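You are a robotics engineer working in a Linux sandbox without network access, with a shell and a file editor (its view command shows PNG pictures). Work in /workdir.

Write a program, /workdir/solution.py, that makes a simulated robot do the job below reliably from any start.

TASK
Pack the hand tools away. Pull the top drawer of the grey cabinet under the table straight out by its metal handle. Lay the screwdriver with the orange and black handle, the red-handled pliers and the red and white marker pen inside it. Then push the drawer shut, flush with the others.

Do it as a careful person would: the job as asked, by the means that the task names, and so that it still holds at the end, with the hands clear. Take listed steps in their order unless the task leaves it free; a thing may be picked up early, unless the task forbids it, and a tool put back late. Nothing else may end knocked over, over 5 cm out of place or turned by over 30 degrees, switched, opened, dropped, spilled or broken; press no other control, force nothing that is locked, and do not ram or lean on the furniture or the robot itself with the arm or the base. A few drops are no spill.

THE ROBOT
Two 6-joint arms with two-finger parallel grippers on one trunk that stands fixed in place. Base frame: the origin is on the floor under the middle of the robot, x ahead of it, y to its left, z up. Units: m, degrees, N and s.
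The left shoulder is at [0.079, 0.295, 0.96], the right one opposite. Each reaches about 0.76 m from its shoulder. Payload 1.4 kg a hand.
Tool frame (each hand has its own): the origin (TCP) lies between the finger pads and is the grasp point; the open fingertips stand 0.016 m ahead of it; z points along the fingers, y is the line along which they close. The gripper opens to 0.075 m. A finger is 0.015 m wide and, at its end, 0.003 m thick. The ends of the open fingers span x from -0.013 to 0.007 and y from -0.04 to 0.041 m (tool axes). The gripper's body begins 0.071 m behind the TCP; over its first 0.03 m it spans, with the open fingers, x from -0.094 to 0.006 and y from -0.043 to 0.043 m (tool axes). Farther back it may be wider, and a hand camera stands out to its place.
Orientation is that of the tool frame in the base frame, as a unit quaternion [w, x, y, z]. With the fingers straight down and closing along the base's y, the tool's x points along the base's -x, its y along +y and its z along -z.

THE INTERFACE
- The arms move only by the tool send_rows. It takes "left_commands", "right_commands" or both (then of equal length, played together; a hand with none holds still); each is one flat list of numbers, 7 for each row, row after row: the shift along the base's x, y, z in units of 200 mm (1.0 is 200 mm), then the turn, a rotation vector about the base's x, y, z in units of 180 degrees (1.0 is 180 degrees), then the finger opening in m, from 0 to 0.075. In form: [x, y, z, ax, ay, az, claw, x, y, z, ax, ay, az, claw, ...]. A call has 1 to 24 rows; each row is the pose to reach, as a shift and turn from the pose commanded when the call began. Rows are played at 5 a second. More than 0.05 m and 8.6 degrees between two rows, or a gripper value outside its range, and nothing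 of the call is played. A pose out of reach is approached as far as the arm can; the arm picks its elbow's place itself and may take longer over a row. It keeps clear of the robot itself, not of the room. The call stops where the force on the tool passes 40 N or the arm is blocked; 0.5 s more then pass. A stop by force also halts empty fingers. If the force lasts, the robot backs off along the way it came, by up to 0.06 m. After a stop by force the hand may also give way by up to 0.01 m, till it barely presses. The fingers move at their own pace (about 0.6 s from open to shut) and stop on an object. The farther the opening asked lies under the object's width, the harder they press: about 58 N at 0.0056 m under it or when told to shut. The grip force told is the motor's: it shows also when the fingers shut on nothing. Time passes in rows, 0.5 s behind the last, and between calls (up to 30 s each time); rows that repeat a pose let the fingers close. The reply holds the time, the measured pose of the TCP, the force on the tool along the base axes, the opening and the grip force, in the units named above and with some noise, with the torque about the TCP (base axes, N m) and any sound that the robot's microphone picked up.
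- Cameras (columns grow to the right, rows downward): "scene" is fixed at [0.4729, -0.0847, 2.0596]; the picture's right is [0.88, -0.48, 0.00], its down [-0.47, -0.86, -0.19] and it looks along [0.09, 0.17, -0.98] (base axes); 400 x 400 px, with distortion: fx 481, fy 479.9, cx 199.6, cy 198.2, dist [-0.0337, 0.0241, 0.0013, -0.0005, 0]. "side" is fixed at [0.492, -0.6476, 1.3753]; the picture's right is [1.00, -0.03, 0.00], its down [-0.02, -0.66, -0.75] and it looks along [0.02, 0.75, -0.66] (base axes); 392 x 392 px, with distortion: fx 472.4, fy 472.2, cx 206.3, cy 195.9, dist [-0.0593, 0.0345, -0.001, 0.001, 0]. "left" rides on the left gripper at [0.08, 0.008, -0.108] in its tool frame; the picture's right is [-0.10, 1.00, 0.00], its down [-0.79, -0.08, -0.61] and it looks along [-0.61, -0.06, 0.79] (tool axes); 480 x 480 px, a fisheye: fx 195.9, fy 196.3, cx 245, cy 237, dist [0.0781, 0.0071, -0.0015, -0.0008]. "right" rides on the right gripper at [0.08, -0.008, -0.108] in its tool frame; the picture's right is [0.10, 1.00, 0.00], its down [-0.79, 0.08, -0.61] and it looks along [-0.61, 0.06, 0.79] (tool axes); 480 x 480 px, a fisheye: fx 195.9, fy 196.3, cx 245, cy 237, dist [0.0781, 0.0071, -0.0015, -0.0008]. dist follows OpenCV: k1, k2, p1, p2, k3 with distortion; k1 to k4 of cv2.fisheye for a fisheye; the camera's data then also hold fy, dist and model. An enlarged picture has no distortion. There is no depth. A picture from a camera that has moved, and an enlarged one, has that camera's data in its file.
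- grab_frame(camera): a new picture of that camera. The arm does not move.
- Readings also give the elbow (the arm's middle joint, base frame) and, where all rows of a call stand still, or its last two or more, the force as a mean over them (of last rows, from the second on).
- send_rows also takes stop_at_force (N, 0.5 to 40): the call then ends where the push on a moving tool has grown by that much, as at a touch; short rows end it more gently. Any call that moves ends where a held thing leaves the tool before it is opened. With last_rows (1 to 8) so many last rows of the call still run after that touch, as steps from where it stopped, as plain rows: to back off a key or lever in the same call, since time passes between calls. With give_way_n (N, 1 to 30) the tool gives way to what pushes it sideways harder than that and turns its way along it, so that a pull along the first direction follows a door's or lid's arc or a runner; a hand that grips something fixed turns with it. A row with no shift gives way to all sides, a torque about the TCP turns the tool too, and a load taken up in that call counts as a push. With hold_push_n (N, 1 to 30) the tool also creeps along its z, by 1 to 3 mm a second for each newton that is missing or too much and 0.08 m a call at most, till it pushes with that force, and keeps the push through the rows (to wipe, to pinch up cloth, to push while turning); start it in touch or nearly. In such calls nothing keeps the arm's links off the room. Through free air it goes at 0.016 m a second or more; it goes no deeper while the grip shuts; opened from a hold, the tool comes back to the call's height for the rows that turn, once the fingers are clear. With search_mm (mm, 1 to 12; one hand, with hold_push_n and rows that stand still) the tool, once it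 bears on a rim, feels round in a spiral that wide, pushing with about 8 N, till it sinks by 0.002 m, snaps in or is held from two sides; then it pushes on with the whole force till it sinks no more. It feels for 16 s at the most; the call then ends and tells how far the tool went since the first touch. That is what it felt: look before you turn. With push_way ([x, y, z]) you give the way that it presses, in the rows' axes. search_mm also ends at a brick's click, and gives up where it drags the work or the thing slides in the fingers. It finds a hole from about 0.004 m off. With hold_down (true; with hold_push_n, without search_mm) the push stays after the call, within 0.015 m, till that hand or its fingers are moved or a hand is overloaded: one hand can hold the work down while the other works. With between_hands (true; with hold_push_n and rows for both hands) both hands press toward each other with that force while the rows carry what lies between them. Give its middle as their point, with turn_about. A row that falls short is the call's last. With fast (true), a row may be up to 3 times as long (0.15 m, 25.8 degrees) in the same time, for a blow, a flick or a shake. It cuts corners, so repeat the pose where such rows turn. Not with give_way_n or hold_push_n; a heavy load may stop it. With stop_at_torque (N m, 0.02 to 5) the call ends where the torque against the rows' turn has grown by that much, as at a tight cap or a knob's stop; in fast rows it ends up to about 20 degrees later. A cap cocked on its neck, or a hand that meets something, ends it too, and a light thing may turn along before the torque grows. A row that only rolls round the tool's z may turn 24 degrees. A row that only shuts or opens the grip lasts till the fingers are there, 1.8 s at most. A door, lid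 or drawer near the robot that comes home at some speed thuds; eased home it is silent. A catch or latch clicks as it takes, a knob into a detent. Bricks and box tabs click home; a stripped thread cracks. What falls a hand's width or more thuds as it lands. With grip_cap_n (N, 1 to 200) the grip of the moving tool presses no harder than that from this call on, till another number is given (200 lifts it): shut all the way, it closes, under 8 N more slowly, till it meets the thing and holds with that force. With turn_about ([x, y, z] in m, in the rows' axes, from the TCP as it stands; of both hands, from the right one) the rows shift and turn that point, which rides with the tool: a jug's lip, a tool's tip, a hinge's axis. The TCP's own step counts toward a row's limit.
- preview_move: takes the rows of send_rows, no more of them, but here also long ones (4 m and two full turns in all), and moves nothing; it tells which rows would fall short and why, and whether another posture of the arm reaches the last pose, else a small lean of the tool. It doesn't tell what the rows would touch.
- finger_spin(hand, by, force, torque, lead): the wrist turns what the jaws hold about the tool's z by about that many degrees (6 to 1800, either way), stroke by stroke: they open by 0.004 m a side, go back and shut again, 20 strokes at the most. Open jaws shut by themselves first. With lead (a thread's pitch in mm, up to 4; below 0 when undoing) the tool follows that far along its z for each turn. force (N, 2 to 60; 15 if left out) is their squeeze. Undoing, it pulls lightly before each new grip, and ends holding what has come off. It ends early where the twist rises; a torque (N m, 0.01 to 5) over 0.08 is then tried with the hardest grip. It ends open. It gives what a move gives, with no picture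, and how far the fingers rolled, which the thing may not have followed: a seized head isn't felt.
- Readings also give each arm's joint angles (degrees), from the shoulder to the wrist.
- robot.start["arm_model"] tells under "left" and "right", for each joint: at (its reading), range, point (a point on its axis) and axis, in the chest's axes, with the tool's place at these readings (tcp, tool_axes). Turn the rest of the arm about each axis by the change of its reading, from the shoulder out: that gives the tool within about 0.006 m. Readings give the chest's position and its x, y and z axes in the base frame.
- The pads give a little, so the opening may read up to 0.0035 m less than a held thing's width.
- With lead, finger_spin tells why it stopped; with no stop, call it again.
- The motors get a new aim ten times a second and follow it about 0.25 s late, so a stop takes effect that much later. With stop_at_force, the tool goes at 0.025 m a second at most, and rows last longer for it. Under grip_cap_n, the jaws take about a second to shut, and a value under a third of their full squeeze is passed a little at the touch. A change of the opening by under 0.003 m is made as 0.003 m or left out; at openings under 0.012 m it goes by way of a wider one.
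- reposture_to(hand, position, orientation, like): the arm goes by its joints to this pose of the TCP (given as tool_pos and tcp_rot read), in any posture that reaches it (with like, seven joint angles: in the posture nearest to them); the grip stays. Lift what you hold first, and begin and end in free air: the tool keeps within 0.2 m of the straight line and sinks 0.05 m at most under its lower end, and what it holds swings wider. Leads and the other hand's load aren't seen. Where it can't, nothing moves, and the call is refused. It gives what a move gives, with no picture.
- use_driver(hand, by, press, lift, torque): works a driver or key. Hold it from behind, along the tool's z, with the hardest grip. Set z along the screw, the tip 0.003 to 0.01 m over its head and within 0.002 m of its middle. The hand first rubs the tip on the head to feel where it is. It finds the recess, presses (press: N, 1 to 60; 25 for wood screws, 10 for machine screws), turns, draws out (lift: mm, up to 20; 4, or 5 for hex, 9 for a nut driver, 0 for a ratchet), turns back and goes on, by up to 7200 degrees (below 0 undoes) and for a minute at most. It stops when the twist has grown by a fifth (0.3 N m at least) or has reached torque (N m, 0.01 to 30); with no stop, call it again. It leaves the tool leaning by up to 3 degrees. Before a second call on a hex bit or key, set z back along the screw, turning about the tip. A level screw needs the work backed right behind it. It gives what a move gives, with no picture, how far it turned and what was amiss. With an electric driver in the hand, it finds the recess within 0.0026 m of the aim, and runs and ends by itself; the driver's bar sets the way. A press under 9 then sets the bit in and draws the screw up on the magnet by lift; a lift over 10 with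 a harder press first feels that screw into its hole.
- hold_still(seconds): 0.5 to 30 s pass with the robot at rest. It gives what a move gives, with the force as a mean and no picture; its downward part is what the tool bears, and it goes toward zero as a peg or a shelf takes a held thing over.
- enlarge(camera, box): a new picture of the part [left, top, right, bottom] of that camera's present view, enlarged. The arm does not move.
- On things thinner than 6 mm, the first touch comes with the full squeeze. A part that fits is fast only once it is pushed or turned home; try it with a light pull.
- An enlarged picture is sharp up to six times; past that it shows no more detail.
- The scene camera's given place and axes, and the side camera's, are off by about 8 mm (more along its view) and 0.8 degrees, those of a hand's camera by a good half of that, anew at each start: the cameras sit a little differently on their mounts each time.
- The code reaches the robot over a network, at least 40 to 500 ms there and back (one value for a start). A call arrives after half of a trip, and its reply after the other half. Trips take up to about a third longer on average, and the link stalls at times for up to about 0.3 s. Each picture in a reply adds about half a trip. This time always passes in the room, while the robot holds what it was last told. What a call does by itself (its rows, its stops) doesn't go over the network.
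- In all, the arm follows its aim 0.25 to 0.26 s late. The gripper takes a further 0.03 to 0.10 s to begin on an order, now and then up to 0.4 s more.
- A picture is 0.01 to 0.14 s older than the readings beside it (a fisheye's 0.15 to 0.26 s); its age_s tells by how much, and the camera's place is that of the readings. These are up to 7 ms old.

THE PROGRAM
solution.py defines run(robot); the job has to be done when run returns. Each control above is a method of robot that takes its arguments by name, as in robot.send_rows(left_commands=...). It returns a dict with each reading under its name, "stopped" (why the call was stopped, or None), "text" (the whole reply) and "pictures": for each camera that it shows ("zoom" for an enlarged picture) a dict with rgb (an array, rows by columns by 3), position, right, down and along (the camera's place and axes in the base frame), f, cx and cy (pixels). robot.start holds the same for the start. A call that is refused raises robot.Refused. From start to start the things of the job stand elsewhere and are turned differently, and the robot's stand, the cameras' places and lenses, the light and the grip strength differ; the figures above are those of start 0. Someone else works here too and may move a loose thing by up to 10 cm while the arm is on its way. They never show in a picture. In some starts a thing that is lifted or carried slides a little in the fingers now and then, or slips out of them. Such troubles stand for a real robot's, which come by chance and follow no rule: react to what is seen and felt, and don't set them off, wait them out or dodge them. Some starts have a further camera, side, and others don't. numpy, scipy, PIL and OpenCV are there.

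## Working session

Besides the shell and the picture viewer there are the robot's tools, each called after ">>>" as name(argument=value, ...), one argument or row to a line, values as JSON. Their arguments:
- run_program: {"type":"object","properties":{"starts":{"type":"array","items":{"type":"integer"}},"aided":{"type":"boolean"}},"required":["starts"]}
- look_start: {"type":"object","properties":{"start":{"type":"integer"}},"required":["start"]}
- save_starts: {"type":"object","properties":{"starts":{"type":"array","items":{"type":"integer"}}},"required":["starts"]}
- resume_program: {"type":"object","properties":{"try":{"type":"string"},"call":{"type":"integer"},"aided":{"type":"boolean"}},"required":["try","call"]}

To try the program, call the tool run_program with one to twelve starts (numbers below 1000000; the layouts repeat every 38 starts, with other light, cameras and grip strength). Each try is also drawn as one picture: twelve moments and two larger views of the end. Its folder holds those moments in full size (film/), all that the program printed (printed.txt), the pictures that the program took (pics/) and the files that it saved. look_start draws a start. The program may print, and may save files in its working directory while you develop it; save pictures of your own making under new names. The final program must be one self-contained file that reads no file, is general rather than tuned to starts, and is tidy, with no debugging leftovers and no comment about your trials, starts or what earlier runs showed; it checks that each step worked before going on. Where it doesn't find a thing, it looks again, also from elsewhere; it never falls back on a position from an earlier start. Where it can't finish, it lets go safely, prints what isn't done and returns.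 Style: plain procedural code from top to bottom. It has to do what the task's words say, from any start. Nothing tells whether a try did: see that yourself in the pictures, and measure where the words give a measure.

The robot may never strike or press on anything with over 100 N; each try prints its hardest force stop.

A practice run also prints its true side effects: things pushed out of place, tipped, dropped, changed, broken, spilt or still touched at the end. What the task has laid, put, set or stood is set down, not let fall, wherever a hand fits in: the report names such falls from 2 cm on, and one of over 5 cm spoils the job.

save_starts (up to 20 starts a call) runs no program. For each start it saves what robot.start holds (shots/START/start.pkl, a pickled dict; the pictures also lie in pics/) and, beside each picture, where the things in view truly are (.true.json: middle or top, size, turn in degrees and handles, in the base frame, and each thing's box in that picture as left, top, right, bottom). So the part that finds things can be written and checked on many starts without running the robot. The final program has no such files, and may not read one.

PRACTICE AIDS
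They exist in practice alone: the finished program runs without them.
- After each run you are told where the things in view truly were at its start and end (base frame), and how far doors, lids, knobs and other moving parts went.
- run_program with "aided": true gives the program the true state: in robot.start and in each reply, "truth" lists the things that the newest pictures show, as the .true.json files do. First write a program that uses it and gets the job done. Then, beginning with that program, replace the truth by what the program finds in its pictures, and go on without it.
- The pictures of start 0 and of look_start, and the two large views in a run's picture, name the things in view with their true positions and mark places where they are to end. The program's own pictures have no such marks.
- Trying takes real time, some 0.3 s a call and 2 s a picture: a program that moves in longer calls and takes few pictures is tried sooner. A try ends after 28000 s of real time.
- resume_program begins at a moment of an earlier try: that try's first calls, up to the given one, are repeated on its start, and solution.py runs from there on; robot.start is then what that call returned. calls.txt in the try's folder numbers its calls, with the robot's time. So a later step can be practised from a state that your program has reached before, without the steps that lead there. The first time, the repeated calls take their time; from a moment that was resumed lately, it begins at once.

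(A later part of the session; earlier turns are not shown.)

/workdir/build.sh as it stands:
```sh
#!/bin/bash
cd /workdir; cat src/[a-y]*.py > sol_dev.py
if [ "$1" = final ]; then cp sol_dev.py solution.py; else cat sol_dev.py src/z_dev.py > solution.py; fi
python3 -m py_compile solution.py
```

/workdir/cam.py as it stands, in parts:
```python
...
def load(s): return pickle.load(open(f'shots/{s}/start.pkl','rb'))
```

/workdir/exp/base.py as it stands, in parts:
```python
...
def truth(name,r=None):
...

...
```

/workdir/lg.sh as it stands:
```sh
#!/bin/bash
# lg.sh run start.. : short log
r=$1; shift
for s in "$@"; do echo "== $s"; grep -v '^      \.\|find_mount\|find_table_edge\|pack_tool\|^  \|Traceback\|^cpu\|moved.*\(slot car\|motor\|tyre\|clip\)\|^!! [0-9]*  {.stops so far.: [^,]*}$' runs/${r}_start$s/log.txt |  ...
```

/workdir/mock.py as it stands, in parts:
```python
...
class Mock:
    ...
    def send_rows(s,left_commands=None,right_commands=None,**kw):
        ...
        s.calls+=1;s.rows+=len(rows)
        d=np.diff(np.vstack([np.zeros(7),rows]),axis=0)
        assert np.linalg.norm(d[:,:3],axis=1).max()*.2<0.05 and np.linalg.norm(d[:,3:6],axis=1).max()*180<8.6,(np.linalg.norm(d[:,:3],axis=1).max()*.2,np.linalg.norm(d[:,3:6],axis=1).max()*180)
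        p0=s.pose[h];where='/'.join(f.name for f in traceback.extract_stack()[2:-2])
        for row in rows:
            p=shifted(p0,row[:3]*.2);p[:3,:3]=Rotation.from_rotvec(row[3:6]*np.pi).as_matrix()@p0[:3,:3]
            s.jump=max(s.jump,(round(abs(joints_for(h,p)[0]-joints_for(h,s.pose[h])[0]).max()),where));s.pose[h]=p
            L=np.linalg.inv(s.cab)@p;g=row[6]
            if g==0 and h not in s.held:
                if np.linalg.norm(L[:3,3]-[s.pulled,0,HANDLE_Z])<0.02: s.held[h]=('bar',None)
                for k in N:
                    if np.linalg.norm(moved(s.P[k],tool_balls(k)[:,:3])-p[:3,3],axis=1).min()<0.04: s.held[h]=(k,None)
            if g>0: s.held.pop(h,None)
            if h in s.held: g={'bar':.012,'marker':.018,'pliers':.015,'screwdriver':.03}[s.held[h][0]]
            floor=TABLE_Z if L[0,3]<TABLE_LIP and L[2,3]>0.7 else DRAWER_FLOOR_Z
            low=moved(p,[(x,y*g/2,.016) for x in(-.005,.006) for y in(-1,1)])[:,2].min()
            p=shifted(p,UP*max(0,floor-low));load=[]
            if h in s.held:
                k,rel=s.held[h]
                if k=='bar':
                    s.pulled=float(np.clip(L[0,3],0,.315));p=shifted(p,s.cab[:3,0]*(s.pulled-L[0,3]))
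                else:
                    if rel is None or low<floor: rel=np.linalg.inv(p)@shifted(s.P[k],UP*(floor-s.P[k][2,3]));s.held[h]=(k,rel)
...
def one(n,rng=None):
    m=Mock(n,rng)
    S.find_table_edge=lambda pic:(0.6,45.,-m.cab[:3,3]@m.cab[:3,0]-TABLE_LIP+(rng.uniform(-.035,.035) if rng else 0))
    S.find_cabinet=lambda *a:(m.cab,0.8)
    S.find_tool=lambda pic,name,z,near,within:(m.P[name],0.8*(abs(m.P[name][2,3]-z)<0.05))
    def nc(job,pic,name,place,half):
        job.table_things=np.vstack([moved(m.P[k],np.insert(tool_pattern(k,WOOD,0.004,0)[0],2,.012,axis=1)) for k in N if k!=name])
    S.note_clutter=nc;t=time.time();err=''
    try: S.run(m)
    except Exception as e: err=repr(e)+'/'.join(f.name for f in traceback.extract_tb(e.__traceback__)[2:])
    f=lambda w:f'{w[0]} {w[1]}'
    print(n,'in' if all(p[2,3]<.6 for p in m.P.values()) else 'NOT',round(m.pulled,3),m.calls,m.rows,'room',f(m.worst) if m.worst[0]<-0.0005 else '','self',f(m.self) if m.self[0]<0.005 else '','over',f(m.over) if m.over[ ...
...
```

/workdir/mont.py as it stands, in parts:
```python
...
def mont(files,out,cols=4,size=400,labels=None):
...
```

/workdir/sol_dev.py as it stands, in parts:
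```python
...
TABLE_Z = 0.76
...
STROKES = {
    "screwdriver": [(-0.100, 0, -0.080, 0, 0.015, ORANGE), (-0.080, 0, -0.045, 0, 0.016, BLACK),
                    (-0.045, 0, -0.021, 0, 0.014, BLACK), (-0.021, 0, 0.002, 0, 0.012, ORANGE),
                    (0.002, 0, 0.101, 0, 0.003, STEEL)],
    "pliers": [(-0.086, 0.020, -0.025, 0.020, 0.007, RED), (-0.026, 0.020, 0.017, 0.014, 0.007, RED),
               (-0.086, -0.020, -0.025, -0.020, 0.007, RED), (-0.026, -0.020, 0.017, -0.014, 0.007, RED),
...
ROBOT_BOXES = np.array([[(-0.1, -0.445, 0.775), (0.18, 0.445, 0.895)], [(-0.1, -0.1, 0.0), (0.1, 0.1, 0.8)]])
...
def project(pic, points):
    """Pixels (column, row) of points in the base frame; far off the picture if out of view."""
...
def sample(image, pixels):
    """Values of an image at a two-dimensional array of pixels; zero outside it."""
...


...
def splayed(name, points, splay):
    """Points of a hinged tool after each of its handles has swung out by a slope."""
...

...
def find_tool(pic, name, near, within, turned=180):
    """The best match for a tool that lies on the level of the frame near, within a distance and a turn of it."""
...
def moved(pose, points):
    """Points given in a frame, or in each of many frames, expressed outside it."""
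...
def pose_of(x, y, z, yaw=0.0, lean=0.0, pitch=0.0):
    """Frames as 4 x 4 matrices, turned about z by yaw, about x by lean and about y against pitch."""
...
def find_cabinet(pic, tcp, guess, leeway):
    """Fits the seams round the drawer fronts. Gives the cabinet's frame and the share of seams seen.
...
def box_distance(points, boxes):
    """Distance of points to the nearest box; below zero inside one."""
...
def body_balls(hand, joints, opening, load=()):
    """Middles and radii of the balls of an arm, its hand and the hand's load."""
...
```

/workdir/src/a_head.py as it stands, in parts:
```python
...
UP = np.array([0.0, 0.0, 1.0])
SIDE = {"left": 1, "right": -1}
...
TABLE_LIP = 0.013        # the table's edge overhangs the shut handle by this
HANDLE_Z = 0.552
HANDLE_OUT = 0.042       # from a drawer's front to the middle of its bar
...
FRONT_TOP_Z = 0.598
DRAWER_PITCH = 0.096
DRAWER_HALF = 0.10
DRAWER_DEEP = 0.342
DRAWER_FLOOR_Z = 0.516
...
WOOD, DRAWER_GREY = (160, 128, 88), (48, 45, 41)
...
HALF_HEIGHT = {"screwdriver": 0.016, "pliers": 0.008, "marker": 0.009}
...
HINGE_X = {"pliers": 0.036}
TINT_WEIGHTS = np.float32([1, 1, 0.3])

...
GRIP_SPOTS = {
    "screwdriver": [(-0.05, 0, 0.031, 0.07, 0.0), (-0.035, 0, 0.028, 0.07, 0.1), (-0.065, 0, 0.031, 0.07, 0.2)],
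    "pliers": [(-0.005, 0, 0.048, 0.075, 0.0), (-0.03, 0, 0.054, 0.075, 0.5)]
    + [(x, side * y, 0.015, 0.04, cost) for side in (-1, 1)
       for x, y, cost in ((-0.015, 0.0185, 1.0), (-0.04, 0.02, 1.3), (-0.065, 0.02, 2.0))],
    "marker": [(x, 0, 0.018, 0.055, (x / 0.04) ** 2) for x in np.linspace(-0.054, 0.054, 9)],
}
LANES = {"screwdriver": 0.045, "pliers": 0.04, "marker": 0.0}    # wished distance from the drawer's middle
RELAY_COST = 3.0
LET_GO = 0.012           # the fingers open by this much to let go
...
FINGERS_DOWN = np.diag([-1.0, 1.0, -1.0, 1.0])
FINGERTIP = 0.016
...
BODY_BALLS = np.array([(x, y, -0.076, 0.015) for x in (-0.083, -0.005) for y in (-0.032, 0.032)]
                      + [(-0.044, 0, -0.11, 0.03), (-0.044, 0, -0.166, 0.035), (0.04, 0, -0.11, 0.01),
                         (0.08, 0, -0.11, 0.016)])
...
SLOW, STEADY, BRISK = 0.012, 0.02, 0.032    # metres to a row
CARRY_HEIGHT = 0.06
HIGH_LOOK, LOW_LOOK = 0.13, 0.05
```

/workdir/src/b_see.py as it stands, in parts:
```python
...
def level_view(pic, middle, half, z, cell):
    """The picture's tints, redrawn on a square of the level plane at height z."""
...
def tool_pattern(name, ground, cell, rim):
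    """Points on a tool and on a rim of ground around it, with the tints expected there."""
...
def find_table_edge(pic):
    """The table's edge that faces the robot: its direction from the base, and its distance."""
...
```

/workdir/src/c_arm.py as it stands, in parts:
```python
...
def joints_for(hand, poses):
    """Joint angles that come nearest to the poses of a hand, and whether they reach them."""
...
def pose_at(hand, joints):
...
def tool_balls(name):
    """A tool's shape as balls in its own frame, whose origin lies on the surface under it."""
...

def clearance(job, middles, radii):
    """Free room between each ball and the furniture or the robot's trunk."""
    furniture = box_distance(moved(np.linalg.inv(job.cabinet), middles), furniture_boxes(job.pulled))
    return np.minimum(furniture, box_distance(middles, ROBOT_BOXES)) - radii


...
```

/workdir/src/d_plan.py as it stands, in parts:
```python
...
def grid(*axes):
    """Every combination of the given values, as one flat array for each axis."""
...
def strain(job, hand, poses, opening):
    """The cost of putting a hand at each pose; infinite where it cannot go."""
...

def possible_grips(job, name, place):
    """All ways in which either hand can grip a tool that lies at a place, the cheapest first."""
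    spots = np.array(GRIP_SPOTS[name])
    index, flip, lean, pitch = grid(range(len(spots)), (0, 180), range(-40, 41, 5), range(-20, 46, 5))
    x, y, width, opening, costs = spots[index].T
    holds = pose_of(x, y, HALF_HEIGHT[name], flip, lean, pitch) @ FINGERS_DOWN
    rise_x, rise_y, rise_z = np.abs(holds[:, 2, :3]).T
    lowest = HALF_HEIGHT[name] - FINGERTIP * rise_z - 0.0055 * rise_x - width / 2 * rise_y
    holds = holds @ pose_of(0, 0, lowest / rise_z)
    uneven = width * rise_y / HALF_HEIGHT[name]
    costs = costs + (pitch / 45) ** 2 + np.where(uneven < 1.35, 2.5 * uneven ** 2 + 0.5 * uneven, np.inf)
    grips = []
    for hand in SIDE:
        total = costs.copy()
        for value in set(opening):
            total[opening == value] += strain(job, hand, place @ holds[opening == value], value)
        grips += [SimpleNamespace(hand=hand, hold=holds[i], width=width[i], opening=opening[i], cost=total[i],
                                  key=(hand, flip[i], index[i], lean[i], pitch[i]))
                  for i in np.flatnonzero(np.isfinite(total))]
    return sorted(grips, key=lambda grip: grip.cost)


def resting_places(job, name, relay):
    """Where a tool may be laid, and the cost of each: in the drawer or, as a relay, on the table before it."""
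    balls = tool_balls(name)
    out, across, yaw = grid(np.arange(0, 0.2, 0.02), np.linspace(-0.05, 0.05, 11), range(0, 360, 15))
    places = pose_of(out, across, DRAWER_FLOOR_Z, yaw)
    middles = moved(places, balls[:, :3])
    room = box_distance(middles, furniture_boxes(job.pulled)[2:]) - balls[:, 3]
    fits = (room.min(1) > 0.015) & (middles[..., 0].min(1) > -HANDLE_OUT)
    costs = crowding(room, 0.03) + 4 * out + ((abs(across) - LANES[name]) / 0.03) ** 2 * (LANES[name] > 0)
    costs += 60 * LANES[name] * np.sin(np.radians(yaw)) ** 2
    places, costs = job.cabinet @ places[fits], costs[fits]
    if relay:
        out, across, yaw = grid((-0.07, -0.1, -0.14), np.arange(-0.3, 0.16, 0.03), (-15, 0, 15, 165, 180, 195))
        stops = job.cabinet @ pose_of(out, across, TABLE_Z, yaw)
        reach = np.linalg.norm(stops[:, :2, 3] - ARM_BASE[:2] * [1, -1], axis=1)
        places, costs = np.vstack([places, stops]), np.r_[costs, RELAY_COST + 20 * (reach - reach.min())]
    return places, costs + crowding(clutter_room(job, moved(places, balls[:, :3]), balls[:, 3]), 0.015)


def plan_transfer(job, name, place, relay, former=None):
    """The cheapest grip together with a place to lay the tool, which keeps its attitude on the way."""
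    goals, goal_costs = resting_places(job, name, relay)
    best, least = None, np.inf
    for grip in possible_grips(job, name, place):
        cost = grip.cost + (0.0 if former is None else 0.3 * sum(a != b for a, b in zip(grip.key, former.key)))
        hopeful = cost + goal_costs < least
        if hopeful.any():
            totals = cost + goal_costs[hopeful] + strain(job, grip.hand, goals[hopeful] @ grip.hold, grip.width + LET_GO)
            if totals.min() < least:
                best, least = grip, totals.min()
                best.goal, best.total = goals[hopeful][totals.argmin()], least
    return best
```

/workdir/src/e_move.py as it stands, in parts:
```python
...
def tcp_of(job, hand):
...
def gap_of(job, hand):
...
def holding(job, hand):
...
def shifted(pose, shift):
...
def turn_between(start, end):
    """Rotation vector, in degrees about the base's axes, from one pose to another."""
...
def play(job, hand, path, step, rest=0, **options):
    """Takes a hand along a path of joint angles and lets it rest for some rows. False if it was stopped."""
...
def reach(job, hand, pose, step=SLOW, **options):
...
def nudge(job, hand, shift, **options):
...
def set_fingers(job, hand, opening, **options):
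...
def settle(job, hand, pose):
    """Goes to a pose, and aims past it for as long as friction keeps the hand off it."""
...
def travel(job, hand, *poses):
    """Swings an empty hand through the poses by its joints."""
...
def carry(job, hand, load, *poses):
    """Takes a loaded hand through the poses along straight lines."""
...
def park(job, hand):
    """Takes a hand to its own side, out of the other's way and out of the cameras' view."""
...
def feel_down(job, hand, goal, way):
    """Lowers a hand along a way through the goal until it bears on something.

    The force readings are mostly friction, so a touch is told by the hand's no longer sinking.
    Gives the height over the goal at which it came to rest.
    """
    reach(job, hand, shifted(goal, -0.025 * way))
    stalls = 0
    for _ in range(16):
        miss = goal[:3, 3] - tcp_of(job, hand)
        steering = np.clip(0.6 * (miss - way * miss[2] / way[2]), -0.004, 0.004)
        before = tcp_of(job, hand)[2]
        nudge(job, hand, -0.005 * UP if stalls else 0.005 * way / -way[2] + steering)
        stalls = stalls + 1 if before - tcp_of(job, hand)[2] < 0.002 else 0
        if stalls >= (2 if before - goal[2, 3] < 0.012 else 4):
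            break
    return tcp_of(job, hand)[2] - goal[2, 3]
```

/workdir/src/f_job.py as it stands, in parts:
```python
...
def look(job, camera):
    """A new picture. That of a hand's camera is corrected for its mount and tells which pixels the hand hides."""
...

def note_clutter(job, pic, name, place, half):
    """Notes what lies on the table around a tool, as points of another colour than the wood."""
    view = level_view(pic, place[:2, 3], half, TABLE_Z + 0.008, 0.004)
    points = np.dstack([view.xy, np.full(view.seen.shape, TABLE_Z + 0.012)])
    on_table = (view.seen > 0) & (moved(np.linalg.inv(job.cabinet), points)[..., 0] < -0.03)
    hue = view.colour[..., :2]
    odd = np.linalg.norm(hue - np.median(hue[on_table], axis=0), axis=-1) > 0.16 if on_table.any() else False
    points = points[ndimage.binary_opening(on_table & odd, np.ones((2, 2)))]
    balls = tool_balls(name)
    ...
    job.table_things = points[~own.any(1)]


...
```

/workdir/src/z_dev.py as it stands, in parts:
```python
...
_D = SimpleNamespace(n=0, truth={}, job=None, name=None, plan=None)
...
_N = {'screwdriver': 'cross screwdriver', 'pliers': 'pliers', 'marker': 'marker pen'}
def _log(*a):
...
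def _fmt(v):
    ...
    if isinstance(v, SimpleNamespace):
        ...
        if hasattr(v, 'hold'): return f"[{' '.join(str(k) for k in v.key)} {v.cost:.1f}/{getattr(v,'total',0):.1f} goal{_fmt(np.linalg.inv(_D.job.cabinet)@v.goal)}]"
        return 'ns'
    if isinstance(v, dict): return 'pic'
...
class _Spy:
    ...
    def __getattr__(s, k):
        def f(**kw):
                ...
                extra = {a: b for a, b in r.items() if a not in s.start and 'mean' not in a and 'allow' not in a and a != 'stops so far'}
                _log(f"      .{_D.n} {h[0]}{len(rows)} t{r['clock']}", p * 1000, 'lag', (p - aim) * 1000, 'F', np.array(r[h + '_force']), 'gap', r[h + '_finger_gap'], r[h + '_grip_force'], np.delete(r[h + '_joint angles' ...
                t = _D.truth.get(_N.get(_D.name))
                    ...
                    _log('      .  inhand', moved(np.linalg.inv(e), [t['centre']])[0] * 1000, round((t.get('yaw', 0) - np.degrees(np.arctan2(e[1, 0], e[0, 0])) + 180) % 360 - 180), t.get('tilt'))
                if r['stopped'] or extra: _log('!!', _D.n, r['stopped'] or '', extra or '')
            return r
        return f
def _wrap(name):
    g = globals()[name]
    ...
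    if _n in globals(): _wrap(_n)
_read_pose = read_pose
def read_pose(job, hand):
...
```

```bash
cd /workdir && export OMP_NUM_THREADS=1; time (python3 t18.py 1 1 .3 > v/o1 & python3 t18.py 1 1.8 .6 > v/o2; wait); cat v/o1 v/o2; python3 - <<'E'
from sol_dev import *;import pickle
from mont import mont
ims=[]
for f in ('009_start5/p069_left','009_start5/p092_left','009_start5/p095_left','009_start5/p155_left','009_start5/p162_scene','010_start5/p033_left'):
    d=pickle.load(open(f'runs/{f}.pkl','rb'));t=d['truth']['pliers'];pic=d['pic']
    r=find_tool(pic,'pliers',pose_of(*t['centre'][:2],TABLE_Z if f[2]=='9' else t['centre'][2]-0.004,t['yaw']),.15)
    x,y=np.meshgrid(np.arange(-.12,.12,.0006),np.arange(-.12,.12,.0006))
    im=sample(pic['rgb'],project(pic,moved(r.place,np.stack([x,y,x*0+.0096],-1))))[...,::-1].copy()
    for s in STROKES['pliers']:
        p=np.int32((splayed('pliers',np.reshape(s[:4],(2,2)),r.splay)+.12)/.0006);cv2.line(im,p[0],p[1],(0,255,0),1)
    ims.append(im);print(f,round(r.score,2),round(r.splay,2))
mont(ims,'v/a.png',6,260,['']*6)
E
```

```text
['1', '1', '.3']
(False, 'marker') 25 true [0.71 0.76 0.8 ] false [0.28 0.34 0.39] rms [26.  4.]
(False, 'pliers') 22 true [0.69 0.74 0.85] false [0.27 0.36 0.38] rms [ 8. 12.]
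(False, 'screwdriver') 27 true [0.49 0.72 0.76] false [0.41 0.46 0.51] rms [6. 6.]
(True, 'marker') 17 true [0.56 0.84 0.85] false [0.66 0.7  0.71] rms [ 52. 110.]
(True, 'pliers') 30 true [0.73 0.81 0.83] false [0.33 0.34 0.34] rms [ 9. 15.]
(True, 'screwdriver') 11 true [0.67 0.7  0.71] false [0.42 0.46 0.51] rms [11.  8.]
['3/p024_left s 0.49 -3 7 sp0.01', '4/p025_left s 0.56 -13 -5 sp-0.01', '4/p108_scene m 0.56 211 110 sp-0.01', '5/p166_left m 0.81 69 178 sp-0.01', '5/p169_left m 0.71 80 177 sp-0.01']
['1', '1.8', '.6']
(False, 'marker') 25 true [0.69 0.75 0.79] false [0.3  0.35 0.36] rms [18.  4.]
(False, 'pliers') 22 true [0.48 0.62 0.79] false [0.18 0.23 0.26] rms [25. 12.]
(False, 'screwdriver') 27 true [0.5  0.72 0.76] false [0.46 0.52 0.59] rms [21.  6.]
(True, 'marker') 17 true [0.35 0.8  0.83] false [0.63 0.64 0.65] rms [43. 84.]
(True, 'pliers') 30 true [0.61 0.74 0.77] false [0.3  0.31 0.31] rms [ 8. 15.]
(True, 'screwdriver') 11 true [0.67 0.67 0.7 ] false [0.45 0.52 0.6 ] rms [11.  8.]
['3/p024_left s 0.50 -6 7 sp-0.05', '4/p025_left s 0.53 -103 18 sp0.00', '4/p108_scene m 0.35 174 -71 sp0.01', '5/p117_left p 0.48 -112 -178 sp0.05', '5/p132_scene p 0.62 -15 0 sp-0.04', '5/p138_left p 0.60 -10 -1 sp0.02', '5/p152_scene p 0.61 -13 -4 sp0.07', '5/p155_left p 0.60 -8 -5 sp0.09', '5/p157_scene p 0.62 -13 -4 sp0.07', '5/p160_left p 0.60 -8 -5 sp0.09']
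009_start5/p069_left 0.87 0.01
009_start5/p092_left 0.88 0.07
009_start5/p095_left 0.88 0.07
009_start5/p155_left 0.73 0.09
009_start5/p162_scene 0.74 0.07
010_start5/p033_left 0.74 0.08
real	6m32.457s
user	12m48.427s
sys	0m6.030s
```

View /workdir/v/a.png

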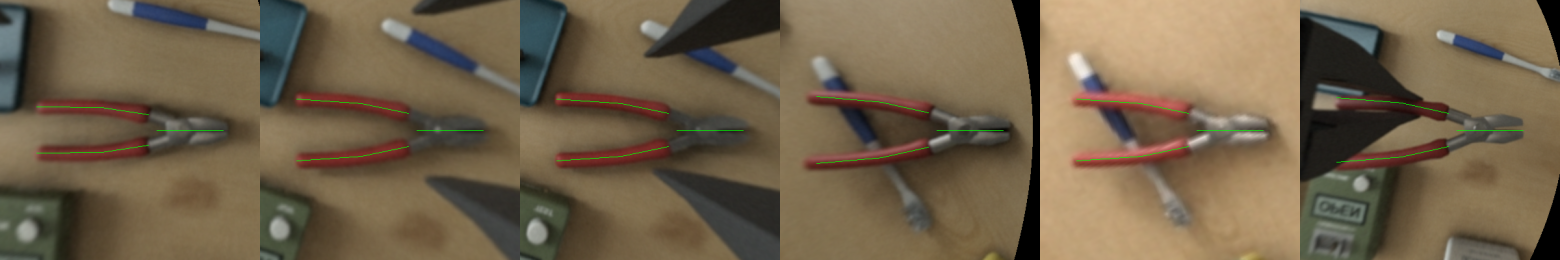

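```bash
cd /workdir && python3 - <<'E'
p='src/d_plan.py';s=open(p).read()
a=s.index('def possible_grips');b=s.index('def resting_places')
s=s[:a]+'''def possible_grips(job, tool, place):
    """All ways in which either hand can grip a tool that lies at a place, the cheapest first.

    A grip's hold is the hand's pose in the tool's frame. Its laying is the same for setting down:
    pliers that are held by one handle go with the other one raised, so that they do not swing open.
    """
    spots, half = np.array(GRIP_SPOTS[tool.name]), HALF_HEIGHT[tool.name]
    edges = [splayed(tool.name, spots[:, :2] + spots[:, 2:3] * [0, side], tool.splay)[:, 1] for side in (-0.5, 0.5)]
    spots[:, 1], spots[:, 2] = np.mean(edges, axis=0), edges[1] - edges[0]
    spots[:, 4] += [job.lost_grips.count((tool.name, index)) for index in range(len(spots))]
    index, flip, lean, pitch = grid(range(len(spots)), (0, 180), range(-40, 41, 5), range(-20, 46, 5))
    x, y, width, opening, costs = spots[index].T
    holds = pose_of(x, y, half, flip, lean, pitch) @ FINGERS_DOWN
    rise_x, rise_y, rise_z = np.abs(holds[:, 2, :3]).T
    holds = holds @ pose_of(0, 0, (half - 0.0055 * rise_x - width / 2 * rise_y) / rise_z - FINGERTIP)
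    layings = pose_of(x, y, half, 0, -12 * np.sign(y.round(3))) @ pose_of(-x, -y, -half) @ holds
    uneven = width * rise_y / half
    costs += (pitch / 45) ** 2 + 2.5 * uneven ** 2 + 0.5 * uneven
    costs[(uneven > 1.35) | (opening - width < 0.02)] = np.inf
    grips = []
    for hand in SIDE:
        total = costs.copy()
        for value in set(opening):
            total[opening == value] += strain(job, hand, place @ holds[opening == value], value)
        grips += [SimpleNamespace(hand=hand, hold=holds[i], laying=layings[i], width=width[i], opening=opening[i],
                                  cost=total[i], spot=index[i], key=(hand, flip[i], index[i], lean[i], pitch[i]))
                  for i in np.flatnonzero(np.isfinite(total))]
    return sorted(grips, key=lambda grip: grip.cost)


'''+s[b:]
a=s.index('def plan_transfer')
s=s[:a]+'''def plan_transfer(job, tool, relay, former=None):
    """The cheapest grip together with a goal at which to lay the tool, or None if it is out of reach.

    Distances are seen only roughly, so a tool that seems just too far is taken to lie a little nearer.
    """
    goals, goal_costs = resting_places(job, tool.name, relay)
    best, least = None, np.inf
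    for nearer in (0, 0.015, 0.03, 0.045, 0.06):
        for grip in possible_grips(job, tool, shifted(tool.place, -nearer * tool.place[:3, 3] * [1, 1, 0])):
            changes = 0 if former is None else sum(a != b for a, b in zip(grip.key, former.key))
            totals = grip.cost + 0.3 * changes + goal_costs
            hopeful = totals < least
            if hopeful.any():
                totals[hopeful] += strain(job, grip.hand, goals[hopeful] @ grip.laying, grip.width + LET_GO)
            if totals.min() < least:
                best, least = grip, totals.min()
                best.goal, best.total = goals[totals.argmin()], least
        if best is not None:
            break
    return best
'''
open(p,'w').write(s)

p='src/e_move.py';s=open(p).read()
s=s.replace('''    reach(job, hand, shifted(goal, -0.025 * way))
    stalls = 0''','''    drift = (job.aim[hand][:3, 3] - tcp_of(job, hand)) * [0.7, 0.7, 0]
    reach(job, hand, shifted(goal, drift - 0.025 * way))
    stalls = 0''')
open(p,'w').write(s)

p='src/a_head.py';s=open(p).read()
s=s.replace("CARRY_HEIGHT = 0.06","CARRY_HEIGHT = 0.085").replace('"screwdriver": 0.045, "pliers": 0.04','"screwdriver": 0.045, "pliers": 0.035')
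s=s.replace('''TINT_WEIGHTS''','''SURE_MATCH = {"screwdriver": 0.58, "pliers": 0.55, "marker": 0.73}    # beyond what other things on a table score
TINT_WEIGHTS''')
s=s.replace("DRAWER_PITCH = 0.096","DRAWER_PITCH = 0.096\nDRAWER_TRAVEL = 0.315")
open(p,'w').write(s)

p='src/f_job.py';s=open(p).read()
a=s.index('def note_clutter')
s=s[:a]+'''def views_of_table(job):
    """Pictures of the table: first from the fixed cameras, then from the left hand swung over it."""
    for hand in SIDE:
        park(job, hand)
    for camera in ("scene", "side"):
        if camera in job.robot.start["pictures"]:
            yield look(job, camera)
    job.opening["left"] = 0.075
    for swing in (45, 5, -35):
        travel(job, "left", pose_at("left", (swing, 35, 55, 80, 0, 0)))
        yield look(job, "left")


def note_clutter(job, pic, tool):
    """Notes what else lies on the table, as points of another colour than the wood. Wide things count as taller."""
    view = level_view(pic, tool.place[:2, 3], 0.6, TABLE_Z + 0.008, 0.004)
    points = np.dstack([view.xy, np.full(view.seen.shape, TABLE_Z + 0.012)])
    on_table = (view.seen > 0) & (in_cabinet(job, points)[..., 0] < -0.03)
    hue = view.colour[..., :2]
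    odd = on_table & (np.linalg.norm(hue - np.median(hue[on_table], axis=0), axis=-1) > 0.16)
    balls = splayed(tool.name, tool_balls(tool.name), tool.splay)
    for middle, radius in zip(moved(tool.place, balls[:, :3]), balls[:, 3]):
        odd &= np.linalg.norm(points - middle, axis=-1) > radius + 0.018
    low, tall = [points[ndimage.binary_opening(odd, np.ones((size, size)))] for size in (2, 7)]
    job.table_things = np.vstack([low, tall + 0.02 * UP])


def mind_clutter(job):
    """Sets what the hands keep clear of: the things on the table and the tools already packed."""
    laid = [moved(place, np.insert(tool_pattern(name, WOOD, 0.004, 0.0)[0], 2, HALF_HEIGHT[name], axis=1))
            for name, place in job.packed.items()]
    job.clutter = cKDTree(np.vstack([job.table_things, *laid]))


def seek_on_table(job, name):
    for pic in views_of_table(job):
        tool = find_tool(pic, name, job.cabinet @ pose_of(-0.25, -0.2, TABLE_Z), 0.55)
        if tool.score > SURE_MATCH[name] and in_cabinet(job, tool.place[:3, 3])[0] < TABLE_LIP + 0.015:
            note_clutter(job, pic, tool)
            return tool
    return None


def seek_in_drawer(job, name):
    """Looks for a tool in the open drawer with the right hand's camera, if need be from two places."""
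    park(job, "left")
    job.opening["right"] = 0.075
    for out, z, yaw in ((0.08, 0.78, 180), (0.1, 0.7, 215)):
        travel(job, "right", job.cabinet @ pose_of(out, 0, z, yaw, 0, 10) @ FINGERS_DOWN)
        tool = find_tool(look(job, "right"), name, job.cabinet @ pose_of(0.06, 0, DRAWER_FLOOR_Z), 0.18)
        if tool.score > 0.6:
            return tool
    return None


# ---------------------------------------------------------------- the drawer

def handle_pose(job, pulled):
    """The right hand's pose on the bar: slanted under the table while the drawer is in, upright when out."""
    lean, pitch = np.interp(pulled, (0, 0.1, 0.3), (52, 32, 10)), np.interp(pulled, (0, 0.3), (0, -18))
    return job.cabinet @ pose_of(pulled, 0, job.handle_z, 90, lean, pitch) @ FINGERS_DOWN


def hand_out(job):
    """How far out from the shut handle the right hand is."""
    return in_cabinet(job, tcp_of(job, "right"))[0]


def sight_cabinet(job, leeway):
    """Corrects the cabinet's frame by what the right hand's camera sees. False if that is no cabinet."""
    cabinet, share = find_cabinet(look(job, "right"), tcp_of(job, "right"), job.cabinet, leeway)
    if share > 0.5:
        job.cabinet, job.handle_z = shifted(cabinet, -cabinet[2, 3] * UP), HANDLE_Z + cabinet[2, 3]
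    return share > 0.5


def locate_cabinet(job):
    """Finds the table's edge from above, and then the cabinet under it with the right hand's camera."""
    for pic in views_of_table(job):
        length, heading, distance = find_table_edge(pic)
        for along in (0.0, 0.2, -0.15) if length > 0.15 else ():
            edge = pose_of(distance / np.cos(np.radians(heading)), 0, 0, heading + 180)
            job.cabinet = edge @ pose_of(-TABLE_LIP, along, 0)
            travel(job, "right", job.cabinet @ pose_of(0.17, 0.04, 0.63, 90, 30) @ FINGERS_DOWN)
            if sight_cabinet(job, (0.025, 0.08, 0.008)):
                return
    raise RuntimeError("the cabinet was not found")


def slide_along(job, poses):
    return play(job, "right", joints_for("right", np.array([job.aim["right"], *poses]))[0], SLOW)


def on_bar(job):
    return 0.007 < gap_of(job, "right") < 0.018


def open_drawer(job):
    """Grips the top drawer's bar and pulls it straight out, taking hold anew if the bar is missed or lost."""
    for attempt in range(4):
        job.opening["right"] = 0.045
        travel(job, "right", handle_pose(job, job.pulled) @ pose_of(0, 0, -0.045 - 0.015 * attempt))
        if job.pulled < 0.01 and not sight_cabinet(job, (0.012, 0.012, 0.008)):
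            continue
        settle(job, "right", handle_pose(job, job.pulled))
        set_fingers(job, "right", 0.0, grip_cap_n=15)
        if on_bar(job):
            lead = (job.aim["right"] - handle_pose(job, job.pulled))[:3, 3]
            slide_along(job, shifted(handle_pose(job, np.linspace(job.pulled, DRAWER_TRAVEL + 0.005, 40)), lead))
            job.pulled = hand_out(job)
        opened = on_bar(job) and job.pulled > 0.25
        set_fingers(job, "right", 0.04, grip_cap_n=200)
        reach(job, "right", job.aim["right"] @ pose_of(0, 0, -0.045))
        if opened:
            return
    raise RuntimeError("the drawer could not be pulled out")


def push_home(job):
    """Pushes on in small steps. True once the catch clicks, or the hand stalls where the other fronts are."""
    stalls = 0
    for _ in range(20):
        before = hand_out(job)
        nudge(job, "right", -0.005 * job.cabinet[:3, 0], step=0.003)
        stalls = stalls + 1 if before - hand_out(job) < 0.002 else 0
        if stalls >= 3:
            break
    return hand_out(job) < -0.025


def shut_drawer(job):
    """Pushes the drawer's front in with shut fingers, over its bar."""
    park(job, "left")
    job.opening["right"] = 0.0
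    outs = np.linspace(DRAWER_TRAVEL - 0.015, -0.01, 40)
    poses = shifted(handle_pose(job, outs), (0, 0, np.interp(outs, (0.1, 0.25), (0.025, 0.04))))
    travel(job, "right", shifted(poses[0], 0.04 * UP))
    settle(job, "right", poses[0])
    slide_along(job, poses)
    shut = push_home(job)
    job.pulled = 0.0 if shut else hand_out(job) + 0.03
    nudge(job, "right", 0.08 * job.cabinet[:3, 0] + 0.03 * UP)
    return shut


# ---------------------------------------------------------------- the tools

def way_down(pose):
    """The steepest way down that keeps a thing between the fingers."""
    way = pose[:3, 1] * pose[2, 1] - UP
    return way / np.linalg.norm(way)


def approach(job, tool, relay):
    """Brings a hand over a tool, correcting the tool's place by its camera. Gives the plan once that holds."""
    plan = None
    for height in (HIGH_LOOK, LOW_LOOK) * 3:
        mind_clutter(job)
        plan = plan_transfer(job, tool, relay, plan)
        if plan is None:
            raise RuntimeError(f"the {tool.name} is out of reach")
        park(job, "left" if plan.hand == "right" else "right")
        job.opening[plan.hand] = 0.075
        travel(job, plan.hand, shifted(tool.place @ plan.hold, -height * way_down(tool.place @ plan.hold)))
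        seen = find_tool(look(job, plan.hand), tool.name, tool.place, 0.15, 60)
        if seen.score < 0.53:
            return None
        shift = (seen.place - tool.place)[:3, 3]
        along, across, _ = shift @ tool.place[:3, :3]
        steady = abs(along) < 0.04 and abs(across) < 0.015 and abs(turn_between(tool.place, seen.place)[2]) < 8
        if height == LOW_LOOK and steady:
            tool.place = seen.place @ pose_of(-along, 0, 0)    # a low, slanting view tells little about distance
            return plan
        if np.linalg.norm(shift) < 0.035:    # the cameras disagree this much about the tool's neighbours, too
            job.table_things += shift
        tool.place, tool.splay = seen.place, seen.splay
    return None


def pick_up(job, tool, plan):
    """Closes the fingers on a tool, their tips kept on the table. If they miss it, they open and rise again."""
    hand, pose = plan.hand, tool.place @ plan.hold
    way, rise, spare = way_down(pose), pose[2, 1], (plan.opening - plan.width) / 2
    set_fingers(job, hand, plan.opening)
    if feel_down(job, hand, pose @ pose_of(0, spare * np.clip(rise, -0.45, 0.45), 0), way) < 0.025:
        for job.opening[hand] in np.linspace(plan.opening, plan.width + 0.004, 4)[1:]:
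            nudge(job, hand, way * spare * abs(rise) / 3)
        press_down(job, hand)
        set_fingers(job, hand, 0.0)
        if abs(gap_of(job, hand) - plan.width) < 0.01:
            return True
    set_fingers(job, hand, plan.opening)
    reach(job, hand, shifted(pose, -LOW_LOOK * way))
    return False


def way_to_goal(job, plan, load):
    """The hand's poses from carrying height down to just over the goal; for the drawer, round the table's edge."""
    if plan.goal[2, 3] > FRONT_TOP_Z:
        return [shifted(plan.goal @ plan.laying, height * UP) for height in (CARRY_HEIGHT, CARRY_HEIGHT, 0.05)]
    pose = np.linalg.inv(job.cabinet) @ plan.goal @ plan.laying
    balls = np.vstack([BODY_BALLS, load])
    out = max(0, TABLE_LIP + 0.03 - (moved(pose, balls[:, :3])[:, 0] - balls[:, 3]).min())
    high = TABLE_Z + CARRY_HEIGHT - DRAWER_FLOOR_Z
    shifts = [(-0.05 - pose[0, 3], 0, high), (out, 0, high), (out, 0, 0.13), (0, 0, 0.04)]
    return [job.cabinet @ shifted(pose, shift) for shift in shifts]


def set_down(job, hand, pose):
    """Lowers the held tool until it bears, lets go and draws the fingers off. False if it was lost before."""
    feel_down(job, hand, pose, -UP)
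    held = holding(job, hand)
    nudge(job, hand, 0.006 * UP)
    set_fingers(job, hand, gap_of(job, hand) + LET_GO)
    nudge(job, hand, -0.05 * way_down(pose))
    return held


def lay_down(job, tool, plan):
    """Carries the held tool to its goal, over table and drawer only. False if it slipped out on the way."""
    hand, load = plan.hand, tool_balls(tool.name)
    load[:, :3] = moved(np.linalg.inv(plan.hold), load[:, :3])
    way = way_to_goal(job, plan, load)
    carry(job, hand, load, shifted(tool.place @ plan.laying, CARRY_HEIGHT * UP), *way)
    laid = holding(job, hand) and set_down(job, hand, plan.goal @ plan.laying)
    if job.aim[hand][2, 3] < TABLE_Z:
        travel(job, hand, *[pose for pose in way[:0:-1] if pose[2, 3] > job.aim[hand][2, 3]])
    return laid


def pack_tool(job, name):
    """Brings one tool from the table into the drawer, starting afresh whenever it has moved or slipped."""
    relay, left_at = True, None
    for _ in range(8):
        tool = seek_on_table(job, name)
        if tool is None:
            break
        plan, left_at = approach(job, tool, relay), None
        if plan is None:
            continue
        if not (pick_up(job, tool, plan) and lay_down(job, tool, plan)):
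            job.lost_grips.append((name, plan.spot))
        elif plan.goal[2, 3] > FRONT_TOP_Z:
            relay = False
        else:
            left_at = plan.goal
            if seek_in_drawer(job, name):
                break
    if left_at is None:
        fallen = None if tool else seek_in_drawer(job, name)
        if fallen is None:
            raise RuntimeError(f"the {name} could not be {'picked up' if tool else 'found'}")
        left_at = fallen.place
    job.packed[name] = left_at


def let_go(job):
    """Sets down whatever the hands hold, right under them, and takes them out of the way."""
    for hand in SIDE:
        try:
            if holding(job, hand):
                out, _, z = in_cabinet(job, job.aim[hand][:3, 3])
                surface_z = TABLE_Z if out < TABLE_LIP and z > TABLE_Z - 0.03 else DRAWER_FLOOR_Z
                set_down(job, hand, shifted(job.aim[hand], (surface_z + FINGERTIP - z) * UP))
            park(job, hand)
        except (RuntimeError, job.robot.Refused) as trouble:
            print(f"The {hand} hand could not be taken away: {trouble}.")


def run(robot):
    job = SimpleNamespace(robot=robot, reading=robot.start, cabinet=pose_of(0, 0, 0, 180), handle_z=HANDLE_Z,
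                          pulled=0.0, packed={}, lost_grips=[], opening={hand: 0.075 for hand in SIDE},
                          mount={hand: (np.zeros(3), 0.42) for hand in SIDE})
    job.aim = {hand: read_pose(job, hand) for hand in SIDE}
    try:
        locate_cabinet(job)
        open_drawer(job)
        for name in STROKES:
            try:
                pack_tool(job, name)
            except RuntimeError as trouble:
                print(f"Trouble: {trouble}.")
                let_go(job)
        shut_drawer(job)
    except (RuntimeError, robot.Refused) as trouble:
        print(f"Stopped: {trouble}.")
    let_go(job)
    undone = [f"the {name} is not in the drawer" for name in STROKES if name not in job.packed]
    undone += ["the drawer is not shut"] * (job.pulled > 0)
    print(f"Not done: {'; '.join(undone)}." if undone else "The three tools are in the drawer, and it is shut.")
'''
open(p,'w').write(s)

p='src/e_move.py';s=open(p).read()
s+='''

def press_down(job, hand):
    """Lets a hand that is nearly in touch sink for as long as it will."""
    for _ in range(5):
        before = tcp_of(job, hand)[2]
        nudge(job, hand, -0.004 * UP)
        if before - tcp_of(job, hand)[2] < 0.0012:
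            return
'''
open(p,'w').write(s)
p='src/c_arm.py';s=open(p).read()
s=s.replace('''def clearance(job''','''def in_cabinet(job, points):
    """Points of the base frame, expressed in the cabinet's frame."""
    return (points - job.cabinet[:3, 3]) @ job.cabinet[:3, :3]


def clearance(job''').replace("moved(np.linalg.inv(job.cabinet), middles)","in_cabinet(job, middles)")
open(p,'w').write(s)
E
sed -i 's/undone += \["the drawer is not shut"\] \* (job.pulled > 0)/undone += ["the drawer is not shut"] if job.pulled > 0 else []/' src/f_job.py
python3 - <<'E'
p='/workdir/src/z_dev.py';s=open(p).read()
s=s.replace("        return 'ns'","        if hasattr(v, 'splay'): return f'{v.name[:3]} {v.score:.2f}' + (f' sp{v.splay:.2f}' if v.name == 'pliers' else '')\n        return 'ns'")
s=s.replace("'lag', (p - aim) * 1000, 'F'","'lag', (p - aim) * 1000, 'rot', turn_between(_D.job.aim[h], _read_pose(SimpleNamespace(reading=r), h)) - rows[-1, 3:6] * 180, 'F'")
s=s.replace("if r['stopped'] or extra: _log('!!', _D.n, r['stopped'] or '', extra or '')","if r['stopped'] or extra: _log('!!', _D.n, '/'.join(f.name for f in _tb.extract_stack()[-9:-2] if f.name != 'f'), str(r['stopped'] or extra)[:70])")
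a=s.index('def _wrap');b=s.index('_read_pose = read_pose')
s=s[:a]+'''def _true(n):
    t = _D.truth.get(n)
    return _fmt(np.linalg.inv(_D.truth['H']) @ pose_of(*t['centre'], t.get('yaw', 0))) + f"t{t.get('tilt')}" if t and 'H' in _D.truth else ''
def _wrap(name):
    g = globals()[name]
    def f(*a, **kw):
        if name == 'pack_tool': _D.name = a[1]
        if name == 'pick_up': _D.plan = a[2]
        if name == 'shut_drawer': _D.plan = None; _log('IN', *[_true(n) for n in (*_N.values(), 'hex key')], _D.truth.get('top drawer', {}).get('now'))
        r = g(*a, **kw); more = ''
        if name == 'lay_down': more = 'TRUE' + _true(_N[a[1].name])
        if name == 'look':
            _pk.dump(dict(pic=r, reading=_D.job.reading, truth=dict(_D.truth), cabinet=_D.job.cabinet, pulled=_D.job.pulled), open(f'p{_D.n:03d}_{a[1]}.pkl', 'wb')); _D.cam = a[1]; return r
        if name == 'find_tool':
            t = _D.truth.get(_N[a[1]]); more = _D.cam[0] + ('D' if r.place[2, 3] < .6 else '') + (' ERR' + _fmt(np.linalg.inv(pose_of(*t['centre'], t.get('yaw', 0))) @ r.place) if t else _fmt(r.place))
        if name == 'find_cabinet' and 'H' in _D.truth: more = 'ERR' + _fmt(np.linalg.inv(_D.truth['H']) @ r[0])
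        if name == 'open_drawer': more = _fmt(_D.job.pulled) + f" true {_D.truth.get('top drawer', {}).get('now')}"
        if name == 'push_home': more = _fmt(in_cabinet(a[0], tcp_of(a[0], 'right')))
        _log(_D.n, name, _fmt(r), more); return r
    globals()[name] = f
for _n in ('look find_tool find_cabinet find_mount find_table_edge plan_transfer feel_down pick_up lay_down pack_tool open_drawer shut_drawer push_home').split():
    if _n in globals(): _wrap(_n)
'''+s[b:]
open(p,'w').write(s)
p='/workdir/mock.py';s=open(p).read()
s=s.replace("lambda pic,name,z,near,within:(m.P[name],0.8*(abs(m.P[name][2,3]-z)<0.05))","lambda pic,name,near,*a:SimpleNamespace(name=name,place=m.P[name],splay=0,score=0.8*(abs(m.P[name][2,3]-near[2,3])<0.05))")
s=s.replace("def nc(job,pic,name,place,half):","def nc(job,pic,tool):").replace("for k in N if k!=name])","for k in N if k!=tool.name])")
s=s.replace("            if g==0 and h not in s.held:","""            push='shut_drawer' in where
            if push and L[2,3]<.61:
                tip=moved(L,[(0,0,.016)])[0,0]+HANDLE_OUT;s.pulled=max(0,min(s.pulled,tip-.006));p=shifted(p,s.cab[:3,0]*max(0,-tip))
            if g==0 and h not in s.held and not push and 'park' not in where:""")
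s=s.replace("if g>0: s.held.pop(h,None)","""if g>0 and h in s.held:
                k=s.held.pop(h)[0]
                if k in N: P=s.P[k];s.P[k]=pose_of(*P[:3,3],np.degrees(np.arctan2(P[1,0],P[0,0])))""")
open(p,'w').write(s)
open('/workdir/lg.sh','w').write(r'''#!/bin/bash
# lg.sh run start.. : short log
r=$1; shift
for s in "$@"; do echo "== $s $(cat runs/${r}_start$s/printed.txt | grep -v 'three tools')"; grep -v '^      \.\|find_mount\|find_table_edge\|pack_tool\|^  \|Traceback\|^cpu' runs/${r}_start$s/log.txt | sed 's/find_tool //;s/^[0-9]* plan_transfer/  /;s/0\.760,//;s/0\.516,//;s/lay_down/lay/;s/find_cabinet (<[^>]*>/cab (/;s/\([^0-9]\)0\./\1./g;s/goal//;s/ERR//;s/left/L/;s/right/R/;s/^[0-9]* feel_down/  fd/;s/^[0-9]* pick_up/  pick/' | awk '/^  /{printf "%s",$0;next}{printf "\n%s",$0}END{print ""}' | sed 's/  */ /g' | cut -c1-220; done
''')
E
./build.sh; export OMP_NUM_THREADS=1; time (python3 mock.py 0 2 > v/o1 & python3 mock.py 1 2 > v/o2; wait); cat v/o1 v/o2 | sort -n | cut -c1-150
```

```text
0 in 0 126 788 room  self  over  jump   t13
The three tools are in the drawer, and it is shut.
The three tools are in the drawer, and it is shut.
The three tools are in the drawer, and it is shut.
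The three tools are in the drawer, and it is shut.
The three tools are in the drawer, and it is shut.
The three tools are in the drawer, and it is shut.
The three tools are in the drawer, and it is shut.
The three tools are in the drawer, and it is shut.
The three tools are in the drawer, and it is shut.
The three tools are in the drawer, and it is shut.
The three tools are in the drawer, and it is shut.
The three tools are in the drawer, and it is shut.
The three tools are in the drawer, and it is shut.
The three tools are in the drawer, and it is shut.
The three tools are in the drawer, and it is shut.
The three tools are in the drawer, and it is shut.
The three tools are in the drawer, and it is shut.
The three tools are in the drawer, and it is shut.
The three tools are in the drawer, and it is shut.
The three tools are in the drawer, and it is shut.
The three tools are in the drawer, and it is shut.
The three tools are in the drawer, and it is shut.
The three tools are in the drawer, and it is shut.
The three tools are in the drawer, and it is shut.
The three tools are in the drawer, and it is shut.
The three tools are in the drawer, and it is shut.
The three tools are in the drawer, and it is shut.
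The three tools are in the drawer, and it is shut.
The three tools are in the drawer, and it is shut.
The three tools are in the drawer, and it is shut.
The three tools are in the drawer, and it is shut.
The three tools are in the drawer, and it is shut.
The three tools are in the drawer, and it is shut.
The three tools are in the drawer, and it is shut.
The three tools are in the drawer, and it is shut.
The three tools are in the drawer, and it is shut.
The three tools are in the drawer, and it is shut.
The three tools are in the drawer, and it is shut.
1 in 0 128 801 room  self  over  jump   t13
2 in 0 126 794 room  self  over  jump   t12
3 in 0 158 940 room  self  over  jump   t14
4 in 0 125 763 room  self  over  jump   t11
5 in 0 129 796 room  self 0.0 b28 run/pack_tool/pick_up/set_fingers/reach over  jump   t12
6 in 0 220 1084 room  self  over  jump   t16
7 in 0 128 784 room  self -0.0 b19 run/shut_drawer/travel/follow over  jump   t12
8 in 0 124 742 room  self  over  jump   t11
9 in 0 125 745 room  self  over  jump   t11
10 in 0 153 828 room  self  over  jump   t14
11 in 0 127 795 room  self  over  jump   t12
12 in 0 125 750 room  self  over  jump   t11
13 in 0 128 806 room  self  over  jump   t12
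14 in 0 123 757 room  self  over  jump   t11
15 in 0 194 1062 room  self  over  jump   t16
16 in 0 126 778 room  self  over  jump   t11
17 in 0 126 799 room  self  over  jump   t11
18 in 0 127 813 room  self  over  jump   t12
19 in 0 144 846 room  self  over  jump   t12
20 in 0 130 794 room  self  over  jump   t11
21 in 0 128 779 room  self  over  jump   t11
22 in 0 186 1063 room  self -0.0 b19 run/shut_drawer/travel/follow over  jump   t13
23 in 0 126 776 room  self  over  jump   t10
24 in 0 126 802 room  self  over  jump   t11
25 in 0 127 792 room  self  over  jump   t10
26 in 0 196 1105 room  self  over  jump   t15
27 in 0 128 783 room  self  over  jump   t11
28 in 0 127 803 room  self  over  jump   t12
29 in 0 126 834 room  self  over  jump   t11
30 in 0 128 811 room  self  over  jump   t11
31 in 0 148 879 room  self 0.0 b9 run/pack_tool/pick_up/feel_down/nudge/reach over  jump   t12
32 in 0 128 793 room  self  over  jump   t11
33 in 0 128 797 room  self  over  jump   t10
34 in 0 126 774 room  self  over  jump   t10
35 in 0 125 753 room  self  over  jump   t10
36 in 0 147 877 room  self  over  jump   t11
37 in 0 167 963 room  self -0.0 b19 run/shut_drawer/travel/follow over  jump   t12/workdir/sol_dev.py:310: RuntimeWarning: invalid value encountered in divide
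  inward = 1.5 * runs[:, ::-1] * [1, -1] / lengths[:, None]

real	3m47.145s
user	7m23.216s
sys	0m4.297s
```

```bash
cd /workdir && python3 - <<'E'
from sol_dev import *
from summ import truth
Hs=sorted({tuple(truth(s)['top drawer']['handles'][0][:2]) for s in range(38)});print(Hs)
for H in Hs[:3]:
    job=SimpleNamespace(cabinet=pose_of(*H,0,-135),pulled=0.29,handle_z=HANDLE_Z);o=''
    for p in (0.32,0.3,0.28,0.24):
        o+=f' | {p}:'
        for dz in (0,.04,.08):
            q,ok=joints_for('right',shifted(handle_pose(job,p),dz*UP));m,r=body_balls('right',q,0.0);c=box_distance(m,ROBOT_BOXES)-r
            o+=f' {c.min()*1000:.0f}(b{c.argmin()}){"" if ok else "!"}'
    print(H,o)
for sw in (45,5,-35): print(pose_at('left',(sw,35,55,80,0,0))[:3,3].round(2))
E
```

```text
[(0.403, 0.021), (0.403, 0.092), (0.438, 0.057), (0.474, -0.049), (0.474, 0.021), (0.474, 0.092), (0.509, -0.014), (0.509, 0.057), (0.544, -0.049), (0.544, 0.021)]
(0.403, 0.021)  | 0.32: 18(b28) 17(b28) -0(b19) | 0.3: 30(b28) 29(b28) -0(b19) | 0.28: 33(b28) 32(b28) 1(b19) | 0.24: 39(b28) 39(b28) 6(b19)
(0.403, 0.092)  | 0.32: 7(b28) 7(b28) -0(b19) | 0.3: 21(b28) 20(b28) -0(b19) | 0.28: 25(b28) 25(b28) 1(b19) | 0.24: 34(b28) 34(b28) 6(b19)
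(0.438, 0.057)  | 0.32: 48(b28) 40(b19) -0(b19) | 0.3: 61(b28) 40(b19) -0(b19) | 0.28: 64(b28) 42(b19) 4(b19) | 0.24: 72(b28) 52(b19) 19(b19)
[0.35 0.59 0.99]
[0.47 0.34 0.99]
[0.4  0.06 0.99]
```

```bash
cd /workdir && python3 - <<'E'
p='src/f_job.py';s=open(p).read()
s=s.replace('''    poses = shifted(handle_pose(job, outs), (0, 0, np.interp(outs, (0.1, 0.25), (0.025, 0.04))))
    travel(job, "right", shifted(poses[0], 0.04 * UP))
''','''    aside = job.cabinet[:3, 1]
    poses = shifted(handle_pose(job, outs), (*0.07 * aside[:2], np.interp(outs, (0.1, 0.25), (0.02, 0.03))))
    travel(job, "right", shifted(poses[0], 0.08 * aside + 0.04 * UP))
''')
open(p,'w').write(s)
s=open('mock.py').read()
s=s.replace("            floor=TABLE_Z","            if h in s.held and s.held[h][0]=='pliers' and abs((np.linalg.inv(s.P['pliers'])@p)[1,3])<.008: g=.048\n            floor=TABLE_Z")
s=s.replace("    S.note_clutter=nc","    S.print=lambda t:None if 'three' in t else print(n,t)\n    S.note_clutter=nc")
open('mock.py','w').write(s)
E
./build.sh; export OMP_NUM_THREADS=1; (python3 -W ignore mock.py 7 15 & python3 -W ignore mock.py 6 20; wait)
```

```text
7 in 0 128 787 room -0.002 b1 run/shut_drawer/slide_along self  over  jump   t10
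6 in 0 181 913 room -0.002 b1 run/shut_drawer/slide_along self  over  jump   t11
22 in 0 129 838 room -0.002 b1 run/shut_drawer/slide_along self 0.004 b19 run/pack_tool/seek_on_table/views_of_table/park/travel/follow over  jump   t10
26 in 0 154 877 room -0.002 b1 run/shut_drawer/slide_along self 0.001 b21 run/pack_tool/lay_down/set_down/nudge/reach over  jump   t11
37 in 0 127 795 room -0.002 b1 run/shut_drawer/slide_along self  over  jump   t10
```

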